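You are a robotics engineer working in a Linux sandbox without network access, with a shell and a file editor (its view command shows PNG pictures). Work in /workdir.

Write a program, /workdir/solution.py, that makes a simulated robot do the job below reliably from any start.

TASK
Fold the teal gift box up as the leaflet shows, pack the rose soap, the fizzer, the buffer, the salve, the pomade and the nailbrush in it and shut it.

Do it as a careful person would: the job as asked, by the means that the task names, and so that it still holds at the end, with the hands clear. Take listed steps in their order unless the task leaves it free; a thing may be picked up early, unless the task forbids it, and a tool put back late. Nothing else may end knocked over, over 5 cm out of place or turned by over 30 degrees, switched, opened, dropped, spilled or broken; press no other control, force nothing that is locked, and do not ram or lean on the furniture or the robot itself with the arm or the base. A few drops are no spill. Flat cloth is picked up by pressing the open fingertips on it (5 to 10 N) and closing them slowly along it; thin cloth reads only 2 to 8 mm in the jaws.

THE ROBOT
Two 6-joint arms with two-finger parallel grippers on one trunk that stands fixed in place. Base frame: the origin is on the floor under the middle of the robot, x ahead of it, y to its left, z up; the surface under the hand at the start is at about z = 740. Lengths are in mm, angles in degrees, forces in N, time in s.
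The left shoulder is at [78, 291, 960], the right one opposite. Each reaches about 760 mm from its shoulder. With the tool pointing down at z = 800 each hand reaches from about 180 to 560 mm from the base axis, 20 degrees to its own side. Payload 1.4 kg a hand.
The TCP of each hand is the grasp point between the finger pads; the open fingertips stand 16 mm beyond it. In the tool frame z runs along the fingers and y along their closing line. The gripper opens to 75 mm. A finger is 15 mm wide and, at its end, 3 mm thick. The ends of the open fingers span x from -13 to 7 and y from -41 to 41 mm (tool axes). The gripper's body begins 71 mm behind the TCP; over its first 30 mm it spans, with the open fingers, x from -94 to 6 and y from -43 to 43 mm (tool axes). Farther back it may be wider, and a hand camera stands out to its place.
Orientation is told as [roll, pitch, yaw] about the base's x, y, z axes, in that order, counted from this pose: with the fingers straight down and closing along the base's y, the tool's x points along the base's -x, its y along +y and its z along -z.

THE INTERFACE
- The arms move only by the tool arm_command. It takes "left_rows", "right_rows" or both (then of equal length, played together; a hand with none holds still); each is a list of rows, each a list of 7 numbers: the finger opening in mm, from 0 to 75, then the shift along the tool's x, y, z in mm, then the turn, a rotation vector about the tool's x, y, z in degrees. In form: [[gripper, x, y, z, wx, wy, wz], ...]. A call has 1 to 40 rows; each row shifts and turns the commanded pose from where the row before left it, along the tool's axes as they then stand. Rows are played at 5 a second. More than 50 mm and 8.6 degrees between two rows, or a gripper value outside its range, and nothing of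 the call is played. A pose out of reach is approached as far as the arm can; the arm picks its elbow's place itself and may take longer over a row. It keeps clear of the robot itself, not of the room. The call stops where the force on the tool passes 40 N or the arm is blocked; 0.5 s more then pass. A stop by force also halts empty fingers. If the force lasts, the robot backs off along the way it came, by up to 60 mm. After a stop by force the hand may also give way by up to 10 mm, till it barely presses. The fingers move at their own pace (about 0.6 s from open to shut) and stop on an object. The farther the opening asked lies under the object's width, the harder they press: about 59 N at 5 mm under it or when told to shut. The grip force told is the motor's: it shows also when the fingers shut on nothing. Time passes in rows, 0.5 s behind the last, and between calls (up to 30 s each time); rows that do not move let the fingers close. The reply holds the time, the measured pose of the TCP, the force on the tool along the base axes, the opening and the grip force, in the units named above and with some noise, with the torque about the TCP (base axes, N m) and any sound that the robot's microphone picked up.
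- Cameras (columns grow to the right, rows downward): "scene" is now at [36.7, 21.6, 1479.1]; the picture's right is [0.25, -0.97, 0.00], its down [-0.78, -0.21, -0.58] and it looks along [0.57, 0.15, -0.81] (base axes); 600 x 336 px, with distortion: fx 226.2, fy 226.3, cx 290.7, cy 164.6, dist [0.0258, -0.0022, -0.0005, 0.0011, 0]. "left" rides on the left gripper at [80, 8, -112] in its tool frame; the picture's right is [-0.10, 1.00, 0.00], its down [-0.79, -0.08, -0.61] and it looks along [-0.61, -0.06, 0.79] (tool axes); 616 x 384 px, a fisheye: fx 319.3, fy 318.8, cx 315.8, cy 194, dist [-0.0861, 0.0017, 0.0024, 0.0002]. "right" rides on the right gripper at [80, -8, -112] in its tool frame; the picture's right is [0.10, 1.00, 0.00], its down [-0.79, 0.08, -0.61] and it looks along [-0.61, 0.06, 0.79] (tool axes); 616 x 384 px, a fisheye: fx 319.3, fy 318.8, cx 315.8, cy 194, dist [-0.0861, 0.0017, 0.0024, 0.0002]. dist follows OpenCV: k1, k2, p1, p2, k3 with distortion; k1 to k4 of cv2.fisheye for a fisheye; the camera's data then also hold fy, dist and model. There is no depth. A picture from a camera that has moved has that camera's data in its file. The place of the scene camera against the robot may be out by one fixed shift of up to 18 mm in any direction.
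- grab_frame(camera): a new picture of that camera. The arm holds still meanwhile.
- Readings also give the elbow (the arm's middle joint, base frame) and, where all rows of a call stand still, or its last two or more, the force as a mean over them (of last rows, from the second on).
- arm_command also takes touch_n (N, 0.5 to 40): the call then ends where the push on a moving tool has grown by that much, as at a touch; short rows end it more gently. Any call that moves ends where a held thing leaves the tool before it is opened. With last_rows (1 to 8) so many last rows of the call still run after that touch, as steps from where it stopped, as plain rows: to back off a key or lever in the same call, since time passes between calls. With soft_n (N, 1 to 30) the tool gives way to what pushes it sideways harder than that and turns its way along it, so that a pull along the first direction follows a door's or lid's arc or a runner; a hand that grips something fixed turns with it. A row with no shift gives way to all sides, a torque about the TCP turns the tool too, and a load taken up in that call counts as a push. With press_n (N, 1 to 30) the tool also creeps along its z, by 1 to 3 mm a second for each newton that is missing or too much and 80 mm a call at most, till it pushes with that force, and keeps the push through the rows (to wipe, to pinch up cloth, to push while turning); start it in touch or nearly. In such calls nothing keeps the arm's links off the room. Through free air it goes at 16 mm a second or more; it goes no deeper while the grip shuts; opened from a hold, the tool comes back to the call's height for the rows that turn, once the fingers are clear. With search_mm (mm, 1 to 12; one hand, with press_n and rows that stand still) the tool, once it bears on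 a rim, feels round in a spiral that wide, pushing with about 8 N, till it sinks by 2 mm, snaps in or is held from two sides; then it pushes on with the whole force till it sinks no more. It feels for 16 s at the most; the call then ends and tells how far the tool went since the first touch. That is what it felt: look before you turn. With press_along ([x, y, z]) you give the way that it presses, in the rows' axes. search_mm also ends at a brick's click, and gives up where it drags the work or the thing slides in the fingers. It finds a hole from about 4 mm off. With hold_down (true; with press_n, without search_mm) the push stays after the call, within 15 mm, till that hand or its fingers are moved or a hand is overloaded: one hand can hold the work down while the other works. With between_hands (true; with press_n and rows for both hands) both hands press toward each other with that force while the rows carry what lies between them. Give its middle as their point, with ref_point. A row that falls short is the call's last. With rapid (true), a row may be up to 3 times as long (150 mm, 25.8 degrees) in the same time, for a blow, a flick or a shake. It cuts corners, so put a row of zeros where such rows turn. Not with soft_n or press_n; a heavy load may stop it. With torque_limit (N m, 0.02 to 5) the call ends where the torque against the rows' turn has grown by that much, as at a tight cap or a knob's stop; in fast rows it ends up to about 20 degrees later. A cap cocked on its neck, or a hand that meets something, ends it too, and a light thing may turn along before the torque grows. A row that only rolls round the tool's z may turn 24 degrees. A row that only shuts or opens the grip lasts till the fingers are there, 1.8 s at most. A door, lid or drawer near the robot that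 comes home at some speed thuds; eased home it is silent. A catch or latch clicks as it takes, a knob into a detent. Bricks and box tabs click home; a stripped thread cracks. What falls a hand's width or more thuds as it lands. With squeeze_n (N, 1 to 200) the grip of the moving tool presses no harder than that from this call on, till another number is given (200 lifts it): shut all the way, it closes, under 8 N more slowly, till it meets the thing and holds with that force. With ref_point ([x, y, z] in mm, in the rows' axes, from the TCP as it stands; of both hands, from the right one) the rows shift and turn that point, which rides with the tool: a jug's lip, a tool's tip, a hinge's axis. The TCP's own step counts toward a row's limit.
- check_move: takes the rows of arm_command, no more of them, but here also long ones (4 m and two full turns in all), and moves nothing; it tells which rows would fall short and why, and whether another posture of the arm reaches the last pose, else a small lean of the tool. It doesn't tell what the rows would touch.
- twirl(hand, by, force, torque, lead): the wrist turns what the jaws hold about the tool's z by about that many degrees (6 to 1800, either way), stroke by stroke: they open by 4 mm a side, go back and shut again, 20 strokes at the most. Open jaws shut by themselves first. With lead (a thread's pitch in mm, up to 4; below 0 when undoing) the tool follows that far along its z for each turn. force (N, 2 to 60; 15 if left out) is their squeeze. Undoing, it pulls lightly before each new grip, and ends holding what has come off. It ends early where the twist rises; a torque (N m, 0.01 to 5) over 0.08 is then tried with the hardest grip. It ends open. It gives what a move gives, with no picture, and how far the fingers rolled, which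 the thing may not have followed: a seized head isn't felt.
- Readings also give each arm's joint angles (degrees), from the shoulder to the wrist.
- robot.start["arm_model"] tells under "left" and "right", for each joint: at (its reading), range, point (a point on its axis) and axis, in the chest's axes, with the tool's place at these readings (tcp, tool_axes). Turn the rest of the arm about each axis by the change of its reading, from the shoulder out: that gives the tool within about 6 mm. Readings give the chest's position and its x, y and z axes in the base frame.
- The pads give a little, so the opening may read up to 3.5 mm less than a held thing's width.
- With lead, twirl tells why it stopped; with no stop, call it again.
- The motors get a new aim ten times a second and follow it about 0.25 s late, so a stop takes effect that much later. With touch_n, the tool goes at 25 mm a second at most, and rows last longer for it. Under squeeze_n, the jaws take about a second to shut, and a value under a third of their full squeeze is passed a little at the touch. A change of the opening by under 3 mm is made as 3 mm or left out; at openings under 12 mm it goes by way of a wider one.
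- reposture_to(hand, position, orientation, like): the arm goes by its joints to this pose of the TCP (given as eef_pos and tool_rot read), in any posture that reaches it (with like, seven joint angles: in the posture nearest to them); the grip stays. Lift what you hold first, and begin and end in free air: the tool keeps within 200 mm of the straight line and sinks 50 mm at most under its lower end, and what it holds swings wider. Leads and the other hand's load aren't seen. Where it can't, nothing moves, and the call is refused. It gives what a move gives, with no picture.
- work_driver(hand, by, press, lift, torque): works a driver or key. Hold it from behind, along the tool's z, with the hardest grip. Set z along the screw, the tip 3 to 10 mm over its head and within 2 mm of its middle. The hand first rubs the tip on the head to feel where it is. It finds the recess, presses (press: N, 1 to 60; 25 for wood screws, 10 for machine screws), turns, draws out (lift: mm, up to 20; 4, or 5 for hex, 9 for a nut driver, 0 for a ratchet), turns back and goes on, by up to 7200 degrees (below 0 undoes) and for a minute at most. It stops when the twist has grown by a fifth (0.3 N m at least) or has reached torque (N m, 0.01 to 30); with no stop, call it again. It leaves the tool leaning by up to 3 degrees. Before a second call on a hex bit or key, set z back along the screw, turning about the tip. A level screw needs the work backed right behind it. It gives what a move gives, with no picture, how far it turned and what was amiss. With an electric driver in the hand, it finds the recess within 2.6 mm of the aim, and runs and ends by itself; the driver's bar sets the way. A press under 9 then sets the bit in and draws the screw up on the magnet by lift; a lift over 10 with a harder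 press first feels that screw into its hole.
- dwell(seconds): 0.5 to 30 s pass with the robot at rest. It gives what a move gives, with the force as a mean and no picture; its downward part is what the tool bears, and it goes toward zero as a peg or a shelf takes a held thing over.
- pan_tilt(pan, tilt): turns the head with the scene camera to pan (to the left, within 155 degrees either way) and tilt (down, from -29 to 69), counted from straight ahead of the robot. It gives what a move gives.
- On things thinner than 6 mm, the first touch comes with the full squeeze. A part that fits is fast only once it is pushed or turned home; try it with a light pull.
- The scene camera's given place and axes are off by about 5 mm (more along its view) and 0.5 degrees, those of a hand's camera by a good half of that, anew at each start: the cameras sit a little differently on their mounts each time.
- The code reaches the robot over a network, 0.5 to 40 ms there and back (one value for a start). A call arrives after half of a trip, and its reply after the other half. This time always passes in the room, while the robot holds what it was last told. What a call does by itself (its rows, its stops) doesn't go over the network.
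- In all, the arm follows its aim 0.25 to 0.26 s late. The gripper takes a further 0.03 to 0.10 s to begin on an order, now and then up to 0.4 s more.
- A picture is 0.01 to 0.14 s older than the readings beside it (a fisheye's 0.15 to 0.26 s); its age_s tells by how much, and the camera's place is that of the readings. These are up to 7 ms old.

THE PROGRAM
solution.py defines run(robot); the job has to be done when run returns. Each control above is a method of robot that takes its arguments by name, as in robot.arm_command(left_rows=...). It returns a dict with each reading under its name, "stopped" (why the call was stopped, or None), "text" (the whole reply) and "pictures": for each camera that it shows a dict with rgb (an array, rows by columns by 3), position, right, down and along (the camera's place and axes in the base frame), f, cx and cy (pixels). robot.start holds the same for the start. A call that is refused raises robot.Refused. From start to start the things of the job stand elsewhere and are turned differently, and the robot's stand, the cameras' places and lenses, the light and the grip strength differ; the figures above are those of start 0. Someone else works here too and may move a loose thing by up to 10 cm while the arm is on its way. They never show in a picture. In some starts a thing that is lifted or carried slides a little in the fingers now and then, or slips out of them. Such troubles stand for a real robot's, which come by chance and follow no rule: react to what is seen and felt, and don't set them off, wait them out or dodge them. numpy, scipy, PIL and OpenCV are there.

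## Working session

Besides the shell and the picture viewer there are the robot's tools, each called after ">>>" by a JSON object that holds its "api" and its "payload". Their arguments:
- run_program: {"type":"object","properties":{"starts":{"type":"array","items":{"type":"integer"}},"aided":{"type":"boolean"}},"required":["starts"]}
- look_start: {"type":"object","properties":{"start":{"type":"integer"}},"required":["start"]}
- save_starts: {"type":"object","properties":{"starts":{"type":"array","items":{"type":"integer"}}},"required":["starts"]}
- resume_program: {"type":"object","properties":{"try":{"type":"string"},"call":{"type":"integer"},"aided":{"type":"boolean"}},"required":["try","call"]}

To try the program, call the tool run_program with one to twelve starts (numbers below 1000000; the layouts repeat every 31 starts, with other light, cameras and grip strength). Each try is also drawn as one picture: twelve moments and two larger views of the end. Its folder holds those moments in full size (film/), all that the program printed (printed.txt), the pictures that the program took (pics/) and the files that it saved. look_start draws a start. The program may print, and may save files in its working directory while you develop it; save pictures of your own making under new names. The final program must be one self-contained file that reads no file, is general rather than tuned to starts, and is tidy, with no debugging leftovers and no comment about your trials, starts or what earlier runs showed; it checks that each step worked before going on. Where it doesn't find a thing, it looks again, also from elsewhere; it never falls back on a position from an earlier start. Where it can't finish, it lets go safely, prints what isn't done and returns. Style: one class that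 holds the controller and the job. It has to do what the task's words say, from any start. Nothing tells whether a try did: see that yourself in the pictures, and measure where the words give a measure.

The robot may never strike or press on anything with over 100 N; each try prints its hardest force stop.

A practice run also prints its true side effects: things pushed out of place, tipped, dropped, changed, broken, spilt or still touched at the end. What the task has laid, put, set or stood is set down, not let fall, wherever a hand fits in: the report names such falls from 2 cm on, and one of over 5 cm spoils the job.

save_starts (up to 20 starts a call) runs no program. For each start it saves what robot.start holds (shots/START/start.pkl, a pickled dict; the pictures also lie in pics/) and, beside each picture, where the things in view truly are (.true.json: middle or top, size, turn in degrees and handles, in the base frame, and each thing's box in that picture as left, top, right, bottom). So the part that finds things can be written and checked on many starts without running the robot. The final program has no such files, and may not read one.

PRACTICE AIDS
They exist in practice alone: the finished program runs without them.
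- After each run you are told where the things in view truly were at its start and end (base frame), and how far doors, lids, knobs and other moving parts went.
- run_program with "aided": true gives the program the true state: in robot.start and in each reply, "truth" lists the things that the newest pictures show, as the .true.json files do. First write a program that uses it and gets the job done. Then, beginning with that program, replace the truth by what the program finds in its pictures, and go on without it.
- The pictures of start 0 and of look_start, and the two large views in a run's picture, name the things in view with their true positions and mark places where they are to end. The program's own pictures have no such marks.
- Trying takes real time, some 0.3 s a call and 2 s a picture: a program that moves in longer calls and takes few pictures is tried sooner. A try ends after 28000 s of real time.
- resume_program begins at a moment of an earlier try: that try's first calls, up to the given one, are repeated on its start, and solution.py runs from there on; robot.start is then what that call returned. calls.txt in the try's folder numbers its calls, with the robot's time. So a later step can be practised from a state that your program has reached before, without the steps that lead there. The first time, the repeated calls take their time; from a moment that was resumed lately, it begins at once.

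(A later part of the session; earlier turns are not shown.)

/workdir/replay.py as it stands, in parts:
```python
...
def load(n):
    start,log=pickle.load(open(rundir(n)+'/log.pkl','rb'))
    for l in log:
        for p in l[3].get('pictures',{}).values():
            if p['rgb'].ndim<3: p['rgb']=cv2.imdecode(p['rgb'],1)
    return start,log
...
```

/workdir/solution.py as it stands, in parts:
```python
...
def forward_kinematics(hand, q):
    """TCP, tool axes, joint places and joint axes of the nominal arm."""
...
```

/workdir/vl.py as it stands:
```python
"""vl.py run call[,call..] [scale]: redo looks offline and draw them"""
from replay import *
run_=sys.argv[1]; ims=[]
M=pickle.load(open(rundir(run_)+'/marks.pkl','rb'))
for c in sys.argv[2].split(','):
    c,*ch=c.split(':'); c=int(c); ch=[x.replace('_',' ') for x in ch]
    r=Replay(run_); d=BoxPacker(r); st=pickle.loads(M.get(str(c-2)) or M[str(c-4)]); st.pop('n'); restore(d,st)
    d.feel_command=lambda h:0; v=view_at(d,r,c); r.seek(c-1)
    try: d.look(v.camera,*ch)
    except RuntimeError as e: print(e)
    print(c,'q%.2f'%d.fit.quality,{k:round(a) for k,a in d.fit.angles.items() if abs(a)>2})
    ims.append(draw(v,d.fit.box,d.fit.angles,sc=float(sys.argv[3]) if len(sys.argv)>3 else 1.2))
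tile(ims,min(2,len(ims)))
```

```bash
cd /workdir && sed -n 215,226p runs/101_start340/calls.txt | cut -c1-600; cat src/z_dev.py
```

```text
215 397.7 s dwell
216 397.7 s grab_frame
217 399.7 s arm_command
218 400.7 s dwell
219 400.7 s grab_frame
220 402.6 s arm_command
221 405.0 s arm_command
222 405.7 s arm_command
223 406.6 s arm_command
224 408.1 s arm_command
225 410.2 s arm_command
226 418.9 s arm_command


import pickle, os, sys, time, traceback
np.set_printoptions(precision=1, suppress=True, linewidth=200)
TRUE = {'left side':'near wall','right side':'far wall','wall top':'rim','lid flap':'flap','left lid wing':'near wing','right lid wing':'far wing'}
QUIET=False
class Spy:
    def __init__(s, r, n): s.r=r; s.start=r.start; s.Refused=r.Refused; s.n=n; s.log=[]; s.seen={}; s.new={}; s.things={}
    def __getattr__(s, k):
        def f(**a):
            o=getattr(s.r,k)(**a); s.n+=1; s.log.append((s.n,k,a,{**o,'pictures':{c:{**p,'rgb':cv2.imencode('.jpg',np.uint8(p['rgb']),[1,97,cv2.IMWRITE_JPEG_SAMPLING_FACTOR,cv2.IMWRITE_JPEG_SAMPLING_FACTOR_444])[1]} for c,p in o['pictures'].items()} if k=='grab_frame' else {}}))
            ex=[l for l in o['text'].split('\n') if not l.startswith(('time','left_','right_','chest','head','left joints','right joints'))]
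            if k=='arm_command' and 'left the tool' in o['text']: print('L',end='')
            elif k in('arm_command','dwell') and [l for l in ex if not l.startswith('stops so far')]: print('  !!',s.n,' | '.join(ex)[:260])
            for t in o.get('truth',[]):
                n=t['name'][14:]; n=TRUE.get(n,n).replace('left','near').replace('right','far')
                if 'now' in t and abs(s.seen.get(n,0)-t['now'])>1.4: s.seen[n]=t['now']; s.new[n]='%.0f'%t['now']
                if 'teal' not in t['name'] and 'centre' in t: s.things[t['name']]=t
                if t['name']=='teal gift box':
                    b=np.array([*t['centre'][:2],t['yaw'],t['tilt']])
                    if abs(b-s.seen.get('box',0)).max()>1.5: s.seen['box']=b; s.new['box']='%g,%g,y%g,t%g'%tuple(b)
            return o
        return f
    def news(s):
        o=' '.join(f'{k}={v}' for k,v in s.new.items()); s.new={}; return o
class Dev(BoxPacker):
    def force(self, hand):
        """The push at the tool's working point, from how far each joint trails its command."""
        arm = self.arms[hand]
        q = self.joints(hand) + arm.bend
        p, R, places, axes = forward_kinematics(hand, q)
        levers = np.cross(axes, p + R @ arm.point - places) / 1000
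        lag = np.degrees(levers) / (JOINT_STIFFNESS * JOINT_FRICTION)[:, None]
        return np.linalg.pinv(lag) @ ((inverse_kinematics(hand, *arm.command) - q) / JOINT_FRICTION)

    def play(s, **o):
        hs=[h for h,a in s.arms.items() if a.queue]
        try: super().play(**o)
        finally:
            f=sys._getframe(1)
            while f.f_code.co_name in('move','reach','hover','lift','settle'): f=f.f_back
            for h in hs:
                a=s.arms[h]
                if not QUIET and a.box is not None and f.f_code.co_name not in('park','feel_command','calibrate_arm','slide_blank'):
                    B=a.box[:3,:3].T; r=lambda v:' '.join('%.0f'%x for x in v)
                    if 'roll' in f.f_locals and f.f_code.co_name in('bend_over','pry'):
                        e=B@(s.pose(h,a.point)[0]-s.pose(h,a.point,a.goal)[0]); print('[%.0f g%.0f f%.0f e%s %s]'%(f.f_locals['roll'],s.opening(h),s.reading[h+'_finger_force'],r(e),' '.join(v for k,v in s.robot.new.items() if k!='box')),end=''); s.robot.new={k:v for k,v in s.robot.new.items() if k=='box'}; continue
                    if f.f_code.co_name in('pinch','pry','bend_over','fold'): continue
                    print(' .',s.robot.n,f.f_code.co_name+('%.0f'%f.f_locals['now'] if 'now' in f.f_locals else ''),h[0],'at',r(s.in_box(h)),'e',r(B@(s.pose(h,a.point)[0]-s.pose(h,a.point,a.goal)[0])),'F',r(B@s.force(h)),'g%.0f/%.0f f%.0f'%(s.opening(h),a.opening,s.reading[h+'_finger_force']),s.robot.news())
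    def scan_creases(s,*a):
        s.fit=BoxPacker.scan_creases(*a); return s.fit
    def let_go(s):
        s.mishap(sys.exc_info()[1]); super().let_go()
    def look(s,h,*c,**k):
        s.fit=None; keep(s,str(s.robot.n))
        try: return super().look(h,*c,**k)
        finally:
            f=s.fit
            if f and not QUIET: print(' look',s.robot.n,h[0],'q%.2f'%f.quality,*['%s~%.0f'%(n,f.angles[n])+'(%.0f)'%s.robot.seen.get(n,0) for n in c],s.robot.news())
            elif f and QUIET==1.5 and (c or f.quality<.8): print('',*['%.0f(%.0f)'%(f.angles[n],s.robot.seen.get(n,0)) for n in c],end='' if f.quality>.8 else '@%dq%.2f'%(s.robot.n,f.quality))
    def find_box(s,*a,**k):
        keep(s,str(s.robot.n))
        try: super().find_box(*a,**k); s.off=s.box[:2,3]-s.robot.seen.get('box',s.box[:2,3])[:2]
        finally: print(' F%.0f,%.0f/%.0f'%(*s.box[:2,3],np.degrees(np.arctan2(s.box[1,0],s.box[0,0])))+('' if s.fit.quality>.85 else '@%dq%.2f'%(s.robot.n,s.fit.quality)),end='')
    def miss(s,i):
        t=s.robot.things.get(i.name)
        if not t: return '%s@%.0f,%.0f/%.0f'%(i.name[:3],*i.spot,i.yaw)
        m=90 if i.length==i.width else 180
        return '%s%+.0f%+.0f'%(i.name[:3],*(i.spot-t['centre'][:2]-s.off))+('' if i.round else '/%.0f'%((i.yaw-t['yaw']+m/2)%m-m/2))+(' TILT%d'%t['tilt'] if t['tilt']>5 else '')
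    off=0
    def mishap(s,e): print('\n MISHAP',s.robot.n,str(e)[:90],[(f.name,f.lineno) for f in traceback.extract_tb(e.__traceback__)[1:] if f.name not in('play','reach','move')][-4:]); MISHAPS.append((s.robot.n,[f.name for f in traceback.extract_tb(e.__traceback__) if f.name not in('play','reach','move','look','grip')][-1]+': '+re.sub(r'stopped in row.*limit','force',str(e))[:24]))
    def find_items(s,*a):
        keep(s,str(s.robot.n)); m=super().find_items(*a)
        print(' items',s.robot.n,'edge%.0f'%s.table.edge,*[s.miss(i) if i not in m else i.name+' MISSING' for i in s.items if not i.packed])
        return m
    def inspect(s,h,i):
        keep(s,str(s.robot.n))
        try: super().inspect(h,i)
        finally:
            if QUIET is not True: print(' [%d %s %.2f'%(s.robot.n,h[0],LAST[0]),s.miss(i),end=']')
    def touch_down(s,h,*a):
        z=super().touch_down(h,*a)
        if QUIET is not True: print(' z%+.0f'%z,end='')
        return z
    def take(s,h,i,p):
        try: super().take(h,i,p)
        finally:
            if QUIET is not True: print(' p%.0f g%.0f/%d f%.0f'%(np.degrees(np.arcsin(-p.take.R[2,0])),s.opening(h),p.span,s.reading[h+'_finger_force']),end='')
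    def give(s,*a):
        try: super().give(*a)
        finally:
            if QUIET is not True: print()
    def rake(s,h,i): print(' RAKE',i.name,i.spot); super().rake(h,i)
    def calibrate_arm(s,h):
        ok=super().calibrate_arm(h); s.misfit=LSQ[0]; print(' cal',ok,(len(s.misfit)-21)//6,'%.1f'%np.mean(s.misfit**2),s.arms[h].cal[[3,6]],end=''); return ok
marks={}; MISHAPS=[]
LAST=[0]; fit_item0=fit_item
def fit_item(*a):
    r=fit_item0(*a); LAST[0]=r[0]; return r
LSQ=[np.zeros(21)]; lsq0=least_squares
def least_squares(*a,**k):
    r=lsq0(*a,**k); LSQ[0]=r.fun; return r
NAMES='calibrate clear_table far_wall near_wall ears inner front lid_edges back_wall pack shut'.split()
def keep(d,name): marks[name]=pickle.dumps({**{k:v for k,v in d.__dict__.items() if k not in('robot','fit','misfit')},'n':d.robot.n,'items':[SimpleNamespace(**vars(i)) for i in d.items]})
def restore(d,st):
    for h,a in st.pop('arms',{}).items(): d.arms[h].__dict__.update(a.__dict__)
    if 'items' in st:
        for i,o in zip(d.items,st.pop('items')):
            i.__dict__.update({k:v for k,v in vars(o).items() if k in('spot','yaw','packed','seat')})
            if i.packed and not hasattr(i,'seat'): i.seat=place(np.linalg.inv(st['box']),[*i.spot,TABLE])
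    d.__dict__.update(st)
def run(robot):
    import contextlib
    if 'mock' in vars(type(robot)) or SHOW: return run0(robot)
    with open('trace.txt','w') as f, contextlib.redirect_stdout(f): run0(robot)
    print(*END,'; '.join('%d %s'%m for m in MISHAPS[:8]))
END=[]; SHOW=False; STATES=[]
def run0(robot):
    global STATE,STEPS
    if STATES: STATE,STEPS=min(STATES,key=lambda e:abs(pickle.loads(e[0])['reading']['time']-robot.start['time'])+abs(np.subtract(pickle.loads(e[0])['reading']['left_eef_pos'],robot.start['left_eef_pos'])).sum())
    st=pickle.loads(STATE) if STATE else {'n':0}
    spy=Spy(robot,st.pop('n')); d=Dev(spy); restore(d,st)
    try:
        S=dict(zip(NAMES,[f for _,f in d.steps()])); names=STEPS or list(S)
        if names[-1].endswith('+'): names=names[:-1]+list(S)[list(S).index(names[-1][:-1]):]
        for name in names:
            print('\n==',name,spy.n,end='')
            keep(d,name)
            r=(d.attempt(name,S[name]) if RETRY else S[name]()) if name in S else getattr(d,name)() if hasattr(d,name) else globals()[name](d)
            assert r is not False,'gave up'
        keep(d,'end'); print('== end',spy.n); END.append('DONE')
    except Exception as e:
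        END.append('FAILED in %s %d %r'%(name,spy.n,e)); print('\nFAILED',spy.n,repr(e),[(f.name,f.lineno) for f in traceback.extract_tb(e.__traceback__)[1:]])
    print('mishaps',MISHAPS)
    print('last',{k:(round(v) if k!='box' else v) for k,v in spy.seen.items()})
    if 'mock' not in vars(type(robot)): pickle.dump(marks,open('marks.pkl','wb')); pickle.dump((robot.start,spy.log),open('log.pkl','wb'))
```

```bash
cd /workdir && cat replay.py | head -60; grep -l "meet the robot's body" runs/*/trace.txt runs/*/printed.txt 2>/dev/null | head -40
```

```text
"""offline helpers on the real source: load(run) -> (start, log); Replay robot gives logged replies in order"""
import glob,pickle,sys
exec(''.join(open(f).read() for f in sorted(glob.glob('/workdir/src/[a-z]*.py'))))
STATE=None;STEPS=None;RETRY=False
def rundir(n): return sorted(glob.glob(f"/workdir/runs/{n}*"))[0]
def load(n):
    start,log=pickle.load(open(rundir(n)+'/log.pkl','rb'))
    for l in log:
        for p in l[3].get('pictures',{}).values():
            if p['rgb'].ndim<3: p['rgb']=cv2.imdecode(p['rgb'],1)
    return start,log
def mark(n,m): return pickle.loads(pickle.load(open(rundir(n)+'/marks.pkl','rb'))[m])
class Replay:
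    mock=True
    class Refused(Exception): pass
    def __init__(s,n,at=0):
        s.start,s.log=load(n); s.i=0; s.seek(at)
    def seek(s,at): s.i=next((i for i,l in enumerate(s.log) if l[0]>at),0)
    def __getattr__(s,k):
        def f(**a):
            j=next(i for i in range(s.i,len(s.log)) if s.log[i][1]=='grab_frame')
            if k=='grab_frame': s.i=j+1; return s.log[j][3]
            return s.log[j-1][3]
        return f
def view_at(d,r,call):
    r.seek(call-1); cam=r.log[r.i][2]['camera']; d.robot=r; return d.snap(cam)
def draw(view,box,angles,reach=3,sc=1.5):
    im=cv2.resize(np.uint8(view.rgb[...,::-1]),None,fx=sc,fy=sc,interpolation=cv2.INTER_CUBIC)
    P,A,O,F=outline(view,panel_frames(box,angles))
    if len(P):
        px,found=find_edges(view,P,A,F,reach)
        for a,b,f,fr in zip(project(view,P),px,found,F):
            cv2.circle(im,tuple(np.int32(np.round((a+.5)*sc-.5))),1,((0,255,0) if fr else (255,255,0)) if f and np.linalg.norm(a-b)<1.5 else ((0,0,255) if fr else (255,0,255)),-1)
    return im[::-1,::-1].copy() if view.camera!='scene' else im
def tile(ims,cols,out='/workdir/v/a.png'):
    H=max(i.shape[0] for i in ims);W=max(i.shape[1] for i in ims); o=np.zeros((-(-len(ims)//cols)*H,cols*W,3),np.uint8)
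    for k,i in enumerate(ims): o[k//cols*H:k//cols*H+i.shape[0],k%cols*W:k%cols*W+i.shape[1]]=i
    cv2.imwrite(out,o)
def state(spec):
    n,m=spec.split(':'); r=Replay(n); d=BoxPacker(r); st=mark(n,m); st.pop('n'); restore(d,st); return d
def gap_between(a,b): return (np.linalg.norm(a[:,None,:3]-b[:,:3],axis=2)-a[:,3:]-b[:,3]).min()
_sc=BoxPacker.scan_creases
def _scan(s,*a):
    s.fit=_sc(*a); return s.fit
BoxPacker.scan_creases=_scan
runs/083_start8/trace.txt
runs/091_start141/trace.txt
runs/101_start340/trace.txt
runs/011_start31/printed.txt
runs/030_start31/printed.txt
runs/048_start31/printed.txt
```

```bash
cd /workdir && cat > t32.py <<'E'
import pickle,sys,numpy as np
import solution as S
np.set_printoptions(precision=1,suppress=True,linewidth=200)
start,log=pickle.load(open('runs/101_start340/log.pkl','rb'))
for n,k,a,o in log:
    if 212<=n<=223 or n in (328,353,378):
        if k!='arm_command': continue
        for h in ('left','right'):
            if h+'_rows' in a:
                q=np.delete(o[h+'_joint angles'],2); p,R,pl,ax=S.forward_kinematics(h,q)
                print(n,h,len(a[h+'_rows']),q,'tcp',p,'w4',pl[3],'w5',pl[4],'cam',p+R@[88,8,-122])
        print('   ',[l for l in o['text'].split('\n') if 'reach' in l])
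E
python3 t32.py
```

```text
212 right 38 [ 38.2  29.  103.3  41.1  90.2   3.4] tcp [336.6 -79.8 826.8] w4 [ 350.4  -71.5 1070.4] w5 [357.1 -66.2 997. ] cam [ 248.9 -131.4  937.9]
    []
213 left 40 [ 45.6  19.9 117.4  44.3  88.6  14.7] tcp [238.6  95.8 830.4] w4 [ 283.9   71.3 1068.9] w5 [282.5  72.8 995. ] cam [171.8 147.5 955.1]
    []
214 left 1 [ 47.1  20.  117.9  43.7  88.6  15.2] tcp [232.3  91.7 828.1] w4 [ 277.2   66.3 1066.5] w5 [275.8  67.8 992.7] cam [166.4 144.5 952.8]
    []
217 right 7 [ 38.5  36.8 108.8  27.8  90.1   3.4] tcp [332.5 -80.3 759.6] w4 [ 346.5  -72.1 1003.2] w5 [353.1 -66.9 929.8] cam [ 245.2 -132.6  870.7]
    []
220 left 7 [ 47.4  30.  122.3  29.4  88.6  15.5] tcp [230.8  90.9 761.2] w4 [275.9  65.2 999.6] w5 [274.4  66.8 925.8] cam [165.  143.5 886.1]
    []
221 left 9 [ 47.4  30.1 122.4  29.1  88.6  15.5] tcp [230.9  90.8 760.3] w4 [275.7  65.4 998.8] w5 [274.3  66.9 924.9] cam [164.9 143.6 885.1]
221 right 9 [ 38.6  37.1 109.1  27.1  90.2   3.5] tcp [332.  -80.1 756.8] w4 [ 345.5  -72.1 1000.4] w5 [352.3 -66.7 927. ] cam [ 244.5 -132.4  867.7]
    []
222 left 19 [ 47.3  30.1 122.4  29.1  88.7  15.5] tcp [231.4  91.3 760.3] w4 [276.1  65.8 998.8] w5 [274.7  67.3 924.9] cam [165.3 143.8 885. ]
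222 right 19 [ 38.5  37.  109.1  26.9  90.5   3.3] tcp [334.  -80.7 757.3] w4 [ 345.9  -72.6 1001. ] w5 [352.9 -67.  927.6] cam [ 245.7 -132.9  867.6]
    ["left hand out of reach, approached as far as the arm can: row 1 (row 1: the arm would meet the robot's body; short by 20.0 mm and 5.0 degrees)"]
223 left 6 [ 55.   28.  125.4  27.1  90.5  23. ] tcp [198.9  74.2 761. ] w4 [ 236.2   48.3 1000.9] w5 [235.9  48.8 927. ] cam [128.3 126.1 883.5]
    ["left hand out of reach, approached as far as the arm can: row 2 (row 2: the arm would meet the robot's body; short by 46.0 mm and 1.0 degrees)"]
328 right 4 [ 40.4  22.  133.4   6.8  90.5   5.2] tcp [292.2 -99.  765. ] w4 [ 269.7 -121.5 1007. ] w5 [ 286.9 -106.9  936.7] cam [ 189.8 -163.9  854.4]
    ["right hand out of reach, approached as far as the arm can: row 2 (row 2: the arm would meet the robot's body; short by 7.0 mm and 0.0 degrees)"]
353 right 4 [ 40.3  21.5 134.2   6.7  90.7   5. ] tcp [ 290.  -102.6  764.9] w4 [ 267.6 -123.9 1007.1] w5 [ 284.7 -109.5  936.6] cam [ 187.6 -167.   854.7]
    ["right hand out of reach, approached as far as the arm can: row 2 (row 2: the arm would meet the robot's body; short by 16.0 mm and 0.0 degrees)"]
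378 right 4 [ 41.2  22.2 133.    7.8  91.6   5.9] tcp [289.8 -99.  764.8] w4 [ 268.4 -117.6 1007.2] w5 [ 284.6 -103.3  936.5] cam [ 187.2 -161.6  855.6]
    ["right hand out of reach, approached as far as the arm can: row 2 (row 2: the arm would meet the robot's body; short by 23.0 mm and 0.0 degrees)"]
```

```bash
cd /workdir && cat > t33.py <<'E'
import pickle,sys,glob,numpy as np,re
for f in sorted(glob.glob('runs/*/trace.txt')):
    if 'short by' not in open(f).read(): continue
    try: start,log=pickle.load(open(f.replace('trace.txt','log.pkl'),'rb'))
    except Exception as e: print(f,e); continue
    t=start['time']; c=0
    for n,k,a,o in log:
        if k=='arm_command' and 'short by' in o['text'] and c<5:
            c+=1
            print(f[5:-10],n,{h:len(a[h]) for h in a if 'rows' in h},'dt %.1f'%(o['time']-t),[l[50:230] for l in o['text'].split('\n') if 'short by' in l])
        t=o.get('time',t)
E
python3 t33.py; cat src/f_items.py
```

```text
runs/083_start12/trace.txt [Errno 2] No such file or directory: 'runs/083_start12/log.pkl'
runs/083_start2/trace.txt [Errno 2] No such file or directory: 'runs/083_start2/log.pkl'
runs/083_start3/trace.txt [Errno 2] No such file or directory: 'runs/083_start3/log.pkl'
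runs/083_start8/trace.txt [Errno 2] No such file or directory: 'runs/083_start8/log.pkl'
091_start141 528 {'right_rows': 16} dt 3.8 ["arm can: row 15 (row 15: the arm would meet the robot's body; short by 4.0 mm and 2.0 degrees)"]
101_start340 222 {'left_rows': 19, 'right_rows': 19} dt 0.7 ["rm can: row 1 (row 1: the arm would meet the robot's body; short by 20.0 mm and 5.0 degrees)"]
101_start340 223 {'left_rows': 6} dt 0.9 ["rm can: row 2 (row 2: the arm would meet the robot's body; short by 46.0 mm and 1.0 degrees)"]
101_start340 248 {'left_rows': 20, 'right_rows': 20} dt 0.7 ["rm can: row 1 (row 1: the arm would meet the robot's body; short by 20.0 mm and 5.0 degrees)"]
101_start340 249 {'left_rows': 6} dt 0.7 ["rm can: row 1 (row 1: the arm would meet the robot's body; short by 7.0 mm and 0.0 degrees)"]
101_start340 274 {'left_rows': 21, 'right_rows': 21} dt 0.8 ["rm can: row 1 (row 1: the arm would meet the robot's body; short by 21.0 mm and 5.0 degrees)"]
    # ------------------------------------------------------------------- items

    def others(self, item):
        return [other for other in self.items if other is not item]

    def boxed(self, points):
        """Whether points of the table lie within the tray's walls."""
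        inside = abs((points - self.box[:2, 3]) @ self.box[:2, :2]) < [96, 80]
        return bool(self.locked) and inside.all()

    def match(self, view, item, spot, others):
        return fit_item(view, item, spot, others, self.table.edge, self.boxed(spot))

    def find_items(self, tolerance=6.0):
        """Find the table and the items that are not packed yet.  Gives those that are missing."""
        self.park(*SIDE)
        missing = [item for item in self.items if not item.packed]
        for item in self.items:
            if item.packed:
                item.spot = place(self.box, item.seat)[:2]
        floor = place(self.box, list(product((-52, 0, 52), (-32, 32), [0])))[:, :2]
        for pan, tilt in ((0, 54), (28, 54), (-28, 54), (0, 42), (0, 68)):
            if not missing:
                break
            self.heed(self.robot.pan_tilt(pan=pan, tilt=tilt))
            view = self.snap("scene")
            table = survey(view, [item for item in self.items if item not in missing])
            self.table = self.table or table
            matches = [
                (np.linalg.norm((look - item.look) / LOOK_SPREAD), spot, item)
                for (spot, look), item in product(zip(table.spots, table.looks), missing)
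            ]
            if self.locked:
                matches += product([6.0], floor, missing)  # colours cannot be told in the tray
            for unlikeness, spot, item in sorted(matches, key=lambda match: match[0]):
                placed = [other for other in self.items if other not in missing]
                free = all(item_distance(other, spot) > 8 for other in placed)
                if item in missing and free and unlikeness <= tolerance:
                    score, *found = self.match(view, item, spot, placed)
                    if score > 0.28 + 0.008 * unlikeness:
                        item.spot, item.yaw = found
                        missing.remove(item)
        return missing

    def inspect(self, hand, item):
        """Measure an item's place from a hand's camera."""
        self.feel_command(hand)
        view = self.snap(hand)
        score, *found = self.match(view, item, item.spot, self.others(item))
        if score < item.match:
            raise RuntimeError(f"the {item.name} is not where it was")
        item.spot, item.yaw = found

    def clearance(self, hand, q, opening, item):
        """How far a hand is from the box, the other items, the leaflet, the deck and the table."""
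        spheres = arm_spheres(hand, q, self.arms[hand].cal, opening)[:-12]
        centres, (x, y, z, radius) = spheres[:, :3], spheres.T
        ahead, beside = self.table.stand.T[..., None]
        stand = np.hypot(np.maximum(ahead + 0.3 * (z - TABLE) - x, 0), beside - y)
        gaps = [item_distance(other, centres) for other in self.others(item)]
        gaps = [np.maximum(gap, z - TABLE - 22) for gap in gaps]
        gaps.append(card_distance(panel_frames(self.box, self.angles), centres))
        gaps.append(stand.min(0, initial=1e3) - 10)
        gaps.append(np.maximum(x - DECK_X, z - DECK_Z - 10))
        gaps.append(np.where(radius > 15, z - TABLE - 12, np.inf))
        return (np.min(gaps, 0) - radius).min()

    def posture(self, hand, item, p, R, opening):
        """A pose of the finger pads, the place above it, and how much room the arm has there."""
        above = p + 62 * EZ - 20 * R[:, 2] * [1, 1, 0]
        deep, low, high = (self.solve(hand, at, R, PAD) for at in (p - 4 * EZ, p + 6 * EZ, above))
        room = min(joint_margin(deep), joint_margin(low) - 4, joint_margin(high) - 4, 20)
        if room > 0:
            room = min(room, 2 * self.clearance(hand, low, opening, item) + 4)
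        return SimpleNamespace(p=p, R=R, above=above, q=high, opening=opening, room=room)

    def grasp(self, hand, item, spot, yaw, pitch, opening):
        """The best hold on an item at a spot, with the tool pitched about its closing line."""
        postures = []
        for heading in range(0, 360, 30) if yaw is None else (yaw, yaw + 180):
            side = turn(heading * EZ) @ EX
            R = tool_axes(-EZ * cos(pitch) - side * sin(pitch), side)
            posture = self.posture(hand, item, np.array([*spot, TABLE + 11]), R, opening)
            posture.heading = heading
            posture.merit = posture.room + 2 * side[:2] @ unit(SHOULDER[hand][:2] - spot)
            postures.append(posture)
        return max(postures, key=lambda posture: (posture.room > 0, posture.merit))

    def plan_carry(self, hand, item, spot, yaw):
        """How a hand best takes an item to a spot, if it can; at any yaw if none is given."""
        plans = []
        for across, pitch in product((0,) if item.round else (0, 90), range(-34, 39, 6)):
            span = item.length if across else item.width
            heading = None if item.round else item.yaw + across
            take = self.grasp(hand, item, item.spot, heading, pitch, min(span + 24, 75))
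            if take.room > 0:
                heading = None if yaw is None else yaw + across
                give = self.grasp(hand, item, spot, heading, pitch, span + 8)
                plan = SimpleNamespace(take=take, give=give, across=across, span=span)
                plan.merit = min(take.merit, give.merit) - 0.15 * abs(pitch - 8) - 0.3 * span
                if give.room > 0:
                    plans.append(plan)
        return max(plans, key=lambda plan: plan.merit, default=None)

    def go_above(self, hand, posture, opening=None):
        self.park(OTHER[hand])
        self.add_swing(hand, posture.q, 45.0, opening)
        self.play()

    def touch_down(self, hand, p, R):
        """Lower the finger pads to a point, where the fingers or their load should come to rest."""
        self.move(hand, p + 24 * EZ, R, PAD, step=10.0)
        self.settle(hand, 2.0)
        self.add_line(hand, p + 6 * EZ, step=5.0)
        self.move(hand, p - 4 * EZ, push=-2 * EZ, step=2.5)
        height = self.pose(hand, PAD)[0][2] - p[2]
        self.move(hand, p + (height + 1) * EZ, push=0 * EZ)
        return height

    def take(self, hand, item, plan):
        """Grip an item gently and lift it."""
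        self.grip(hand, plan.take.opening)
        if self.touch_down(hand, plan.take.p, plan.take.R) > 10:
            raise RuntimeError(f"the fingers do not get round the {item.name}")
        self.move(hand, self.pose(hand, PAD, self.arms[hand].goal)[0] + 3 * EZ)
        self.load = hand, plan.take
        self.grip(hand, 0.0, GENTLE)
        self.wait()
        self.check_hold(hand, item)
        self.move(hand, plan.take.above, step=8.0)
        self.check_hold(hand, item)

    def check_hold(self, hand, item):
        if self.opening(hand) < item.height - 5:
            raise RuntimeError(f"the {item.name} is not held")

    def put_back(self):
        """Set an item that is still in the fingers down where it was taken."""
        (hand, posture), self.load = self.load, None
        if self.opening(hand) > 8:
            self.go_above(hand, posture)
            self.touch_down(hand, posture.p, posture.R)
            self.grip(hand, self.opening(hand) + 12)

    def give(self, hand, item, plan, p, R):
        """Lower an item until it rests, let go and see where it lies."""
        self.check_hold(hand, item)
        item.spot, item.yaw = p[:2], plan.give.heading - plan.across
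        self.touch_down(hand, p, R)
        self.grip(hand, self.opening(hand) + 9)
        self.load = None
        self.move(hand, p + plan.give.above - plan.give.p, step=8.0)
        self.grip(hand, 75.0)
        self.inspect(hand, item)

    def fetch(self, hand, item, spot, yaw=None):
        """Pick an item up so that it can be put down at a spot.  Gives the plan, if any."""
        plan = self.plan_carry(hand, item, spot, yaw)
        for tolerance in (10, 10, 25, np.inf):
            if plan is None:
                return None
            self.go_above(hand, plan.take, 75.0)
            self.inspect(hand, item)
            before, plan = plan.take, self.plan_carry(hand, item, spot, yaw)
            if plan:
                moved = before.p - plan.take.p + (before.R - plan.take.R) @ [20, 0, -20]
                if np.linalg.norm(moved) < tolerance:
                    self.go_above(hand, plan.take)
                    self.take(hand, item, plan)
                    return plan
        return None

    def rake(self, hand, item):
        """Draw an item that is too far to grasp nearer, with a fingertip pressed on it.

        The strokes are short, so that a finger that slips does not leave the item's top.
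        Pitched by 44 to 52 degrees, a fingertip has little hold.
        """
        out = unit([*(item.spot - SHOULDER[hand][:2]), 0.0])

        def plan(*sides):
            postures = []
            pitches = *range(30, 43, 4), *range(54, 71, 4)
            for pitch, side, beyond in product(pitches, sides, (-4, 2, 8)):
                R = tool_axes(out * sin(pitch) - EZ * cos(pitch), side)
                p = [*item.spot, TABLE + 22] + beyond * out - R @ (TIP - PAD)
                posture = self.posture(hand, item, p, R, 0.0)
                posture.end = p - (beyond + 14) * out
                postures.append(((posture.room > 0, posture.room + 2 * beyond), posture))
            best = max(postures, key=lambda entry: entry[0])[1]
            if best.room <= 0:
                raise RuntimeError(f"the {item.name} is out of reach")
            return best

        posture = plan(np.cross(EZ, out), np.cross(out, EZ))
        self.go_above(hand, posture, 0.0)
        for _ in range(3):
            self.inspect(hand, item)
            posture = plan(posture.R[:, 0])
            height = self.touch_down(hand, posture.p, posture.R)
            self.add_line(hand, push=-5 * EZ)
            self.move(hand, posture.end + height * EZ, push=-5 * EZ - 2 * out, step=4.0)
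            self.lift(hand, 85)
            item.spot = item.spot - 16 * out[:2]

    @staticmethod
    def hands_for(item):
        return sorted(SIDE, key=lambda hand: np.linalg.norm(item.spot - SHOULDER[hand][:2]))

    def swept(self, points):
        """How far points are outside the area that the blank passes over between its stations."""
        poses = [self.station(name) for name in ("far wall", "near wall", "ears", "inner wall")]
        poses += [] if self.locked else [self.box]
        area = cv2.convexHull(np.float32(np.vstack([place(T, EDGES.points)[:, :2] for T in poses])))
        return -np.array([cv2.pointPolygonTest(area, tuple(point), True) for point in points])

    def set_aside(self, item):
        """Move an item to a free spot beside the blank's way that is within easy reach."""
        hand = self.hands_for(item)[0]
        spots = self.table.room
        reach = np.linalg.norm(spots - SHOULDER[hand][:2], axis=1)
        spots = spots[(reach < 475) & (spots[:, 0] > 325)]
        spots = spots[self.swept(spots) > item.length / 2 + 28]
        free = np.min([item_distance(other, spots) for other in self.others(item)], 0)
        merit = np.minimum(free - item.length / 2, 32) + abs(spots) @ [0.01, -0.05]
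        for spot in spots[np.argsort(-merit)[:15:5]]:
            plan = self.fetch(hand, item, spot)
            if plan:
                self.go_above(hand, plan.give)
                return self.give(hand, item, plan, plan.give.p, plan.give.R)
        self.rake(hand, item)

    def in_the_way(self, item):
        reach = np.linalg.norm(item.spot - SHOULDER[self.hands_for(item)[0]][:2])
        covered = self.swept([item.spot])[0] < item.length / 2 + 16
        return (covered or reach > 488 or item.spot[0] < 312) and not self.is_in(item)

    def clear_table(self):
        """Set aside the items that lie where the box must slide, or too far or near to pack."""
        for _ in range(14):
            for item in self.find_items() and self.find_items(16.0):  # one may show its underside
                raise RuntimeError(f"the {item.name} cannot be found")
            waiting = [item for item in self.items if self.in_the_way(item)]
            if not waiting:
                return
            self.set_aside(min(waiting, key=lambda item: item.spot[0]))
        raise RuntimeError("the table cannot be cleared")

    def uncover(self):
        """Draw the tray back from items that its lid hides or hems in, and set them aside."""
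        self.slide_tray("flap")
        self.clear_table()
        self.slide_tray("packing")

    def free_slots(self, item, yaw):
        """Places in the box where there is room for an item, those nearest its own slot first."""
        own = self.station("packing")[:3, :3] @ [*item.slot, CARD + 11]
        corners = item_outline(item, yaw)
        cover = np.vstack([corners, corners / 2, (corners + np.roll(corners, 1, 0)) / 2])
        shifts = product(range(-120, 121, 8), range(-80, 81, 8), [0])
        for slot in own + sorted(shifts, key=np.linalg.norm):
            spot = place(self.box, slot)[:2]
            free = all(item_distance(other, spot + cover).min() > 2 for other in self.others(item))
            if free and (abs(slot[:2] + corners @ self.box[:2, :2]) < [84, 66]).all():
                yield slot

    def pack_item(self, item):
        """Put an item into a free slot.  Tells if a hand could reach both."""
        yaw = 90 + np.degrees(np.arctan2(self.box[1, 0], self.box[0, 0]))
        slots = list(self.free_slots(item, yaw))[:30:2]
        for slot, hand in product(slots, self.hands_for(item)):
            plan = self.fetch(hand, item, place(self.box, slot)[:2], yaw)
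            if plan:
                before = self.box[:3, :3]
                self.go_above(hand, plan.give)
                self.check_hold(hand, item)
                self.look(hand)
                p, R = place(self.arms[hand].box, slot), self.box[:3, :3] @ before.T @ plan.give.R
                self.give(hand, item, plan, p, R)
                return True
        return False

    def is_in(self, item):
        return item.packed or self.boxed(item.spot + item_outline(item, item.yaw))

    def pack(self):
        """Put the items into the tray, each hand filling its far slots first."""
        self.slide_tray("packing")
        if self.find_items():
            self.uncover()
        for item in sorted(self.items, key=lambda item: (self.hands_for(item), -item.slot[0])):
            if not self.is_in(item) and not self.pack_item(item):
                if self.in_the_way(item):
                    self.uncover()
                else:
                    self.set_aside(item)
                self.pack_item(item)
            if not self.is_in(item):
                raise RuntimeError(f"the {item.name} is not in the box")
            item.packed, item.seat = True, place(np.linalg.inv(self.box), [*item.spot, TABLE])
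        self.park(*SIDE)
```

```bash
cd /workdir && grep -n "" runs/101_start333/trace.txt | cut -c1-200 | awk 'NR<=14 || /==|MISHAP| F[0-9]/' | head -70; python3 vl.py 101_start333 1188,1224
```

```text
1:
2:== calibrate 0 F320,-28/-17 cal True 12 1.1 [0.9 1.4] F320,-28/-17 cal True 12 1.1 [-0.4 -2.5] F320,-28/-17
3:== clear_table 90 items 93 edge212 ros@451,-268/20 fiz@343,-296/28 sal@543,-36/0 pom@428,347/0 buf@553,264/144 nai@511,406/64
4: [96 l 0.78 pom@429,347/0] z-1 p8 g41/42 f11 z+0 [114 l 0.77 pom@410,370/0]
5: items 118 edge212 ros@451,-268/24 fiz@343,-296/28 sal@542,-37/0 pom@408,368/0 buf@553,264/148 nai@511,407/68
6: [121 r 0.74 ros@451,-266/20] z-1 p8 g0/34 f0Could not clear_table: the rose soap is not held
7:
8: MISHAP 131 the rose soap is not held [('fetch', 1893), ('take', 2182), ('take', 1853), ('check_hold', 1859)]
9: F320,-28/-17 items 142 edge212 ros@442,-331/16 fiz@343,-296/28 sal@544,-36/0 pom@408,368/0 buf@552,265/144 nai@512,407/64
10: [145 r 0.64 sal@537,-35/0] z-0 p20 g35/36 f9 z+3 [167 r 0.68 sal@530,-260/0]
11: items 171 edge212 ros@441,-331/16 fiz@343,-296/28 sal@532,-263/0 pom@407,368/0 buf@552,265/144 nai@512,408/68
12: [174 l 0.69 buf@553,263/144] z-1 p8 g24/24 f14 z+6 [192 l 0.73 buf@325,399/32]
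13: items 196 edge212 ros@441,-331/16 fiz@343,-296/28 sal@532,-263/0 pom@407,367/0 buf@326,398/28 nai@511,406/64
14:
15:== far_wall 196 F320,-28/-17 look 203 r q0.96 
17: F340,-41/-11 look 220 r q0.95 
19: F345,-42/-10 look 237 r q0.95 
21: F349,-42/-9 look 254 r q0.94 
23: F352,-43/-8 look 271 r q0.95 
25: F355,-44/-7 look 288 r q0.93 
29: MISHAP 297 the blank does not slide into place [('fold_side_wall', 1329), ('slide_blank', 1180)]
34: F357,-44/-6 F357,-44/-6 look 312 r q0.93 
36: F359,-44/-6 look 329 r q0.94 
38: F360,-44/-6 look 346 r q0.94 
40: F361,-45/-5 look 363 r q0.95 
42: F362,-45/-5 look 380 r q0.94 
44: F362,-45/-5 look 397 r q0.94 
48: MISHAP 406 the blank does not slide into place [('fold_side_wall', 1329), ('slide_blank', 1180)]
53: F362,-45/-5 F362,-45/-5 look 420 r q1.00 far wall~-0(0) 
59:== near_wall 482 F356,-44/-5 look 492 r q0.89 
61: F418,-40/-3 look 509 r q0.93 
63: F408,-39/-1 look 526 r q1.00 near wall~-2(0) 
68:== ears 573 F424,-37/1@580q0.81 look 584 r q0.92 
70: F368,-5/2 look 602 r q0.92 
72: F380,-11/0 . 616 hold l at -0 200 77 e -0 -0 -1 F -0 -0 -3 g0/0 f0 
111:== inner 685 F367,-12/-1 look 692 r q0.92 
113: F381,-10/-0 look 708 r q0.95 inner wall~-0(0) 
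117:== front 736 F394,-18/-4 look 746 r q0.92 
119: F371,-6/-1 . 760 hold l at 22 29 80 e 3 -1 2 F -0 -1 -1 g0/0 f10 
184:== lid_edges 852 . 853 take_tray r at -0 -77 85 e -0 1 -0 F -0 -0 -1 g32/32 f0 
208:== back_wall 1031 . 1033 take_tray r at 0 -78 85 e 0 -0 -0 F -0 0 -1 g33/32 f0 
244:== pack 1074 . 1076 take_tray r at 3 -80 84 e 3 -2 -1 F 0 0 -1 g33/32 f0 
333: MISHAP 1188 the box is not where it was [('pack', 2016), ('pack_item', 2001), ('look', 2152), ('look', 1040)]
347: F375,-2/0 items 1209 edge212 ros@441,-332/16 fiz@339,-297/28 sal@532,-264/0
361: MISHAP 1224 the box is not where it was [('pack', 2016), ('pack_item', 2001), ('look', 2152), ('look', 1040)]
373: F375,-2/0 items 1243 edge212 ros@441,-331/16 fiz@336,-295/28 sal@532,-264/0
387: MISHAP 1258 the box is not where it was [('pack', 2016), ('pack_item', 2001), ('look', 2152), ('look', 1040)]
398: F375,-2/0 items 1276 edge212 ros@442,-331/16 fiz@335,-296/28 sal@531,-263/0
412: MISHAP 1291 the box is not where it was [('pack', 2016), ('pack_item', 2001), ('look', 2152), ('look', 1040)]
424: F375,-2/0 items 1310 edge212 ros@441,-331/16 fiz@330,-297/28 sal@532,-263/0
438: MISHAP 1325 the box is not where it was [('pack', 2016), ('pack_item', 2001), ('look', 2152), ('look', 1040)]
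449: F375,-2/0 items 1343 edge212 ros@442,-331/16 fiz@327,-299/28 sal@532,-263/0
463: MISHAP 1358 the box is not where it was [('pack', 2016), ('pack_item', 2001), ('look', 2152), ('look', 1040)]
474: F375,-2/0 items 1376 edge212 ros@442,-332/16 fiz@323,-302/120 sal@532,-263/0
489: MISHAP 1394 the box is not where it was [('pack', 2016), ('pack_item', 2001), ('look', 2152), ('look', 1040)]
500: F375,-2/0 items 1412 edge212 ros@441,-332/16 fiz@318,-306/120 sal@531,-263/0
515: MISHAP 1430 the box is not where it was [('pack', 2016), ('pack_item', 2001), ('look', 2152), ('look', 1040)]
527: F375,-1/0 items 1449 edge212 ros@442,-332/16 fiz@315,-308/120 sal@532,-263/0
542: MISHAP 1467 the box is not where it was [('pack', 2016), ('pack_item', 2001), ('look', 2152), ('look', 1040)]
the box is not where it was
1188 q0.52 {'front wall': 90, 'rim': 90, 'inner wall': 90, 'back wall': 32, 'flap': 57, 'near wall': 89, 'near front ear': 90, 'near back ear': 92, 'near wing': 92, 'far wall': 89, 'far front ear': 90, 'far back ear': 92, 'far wing': 96}
the box is not where it was
1224 q0.54 {'front wall': 89, 'rim': 90, 'inner wall': 90, 'back wall': 32, 'flap': 57, 'near wall': 89, 'near front ear': 90, 'near back ear': 93, 'near wing': 92, 'far wall': 90, 'far front ear': 90, 'far back ear': 93, 'far wing': 96}
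```

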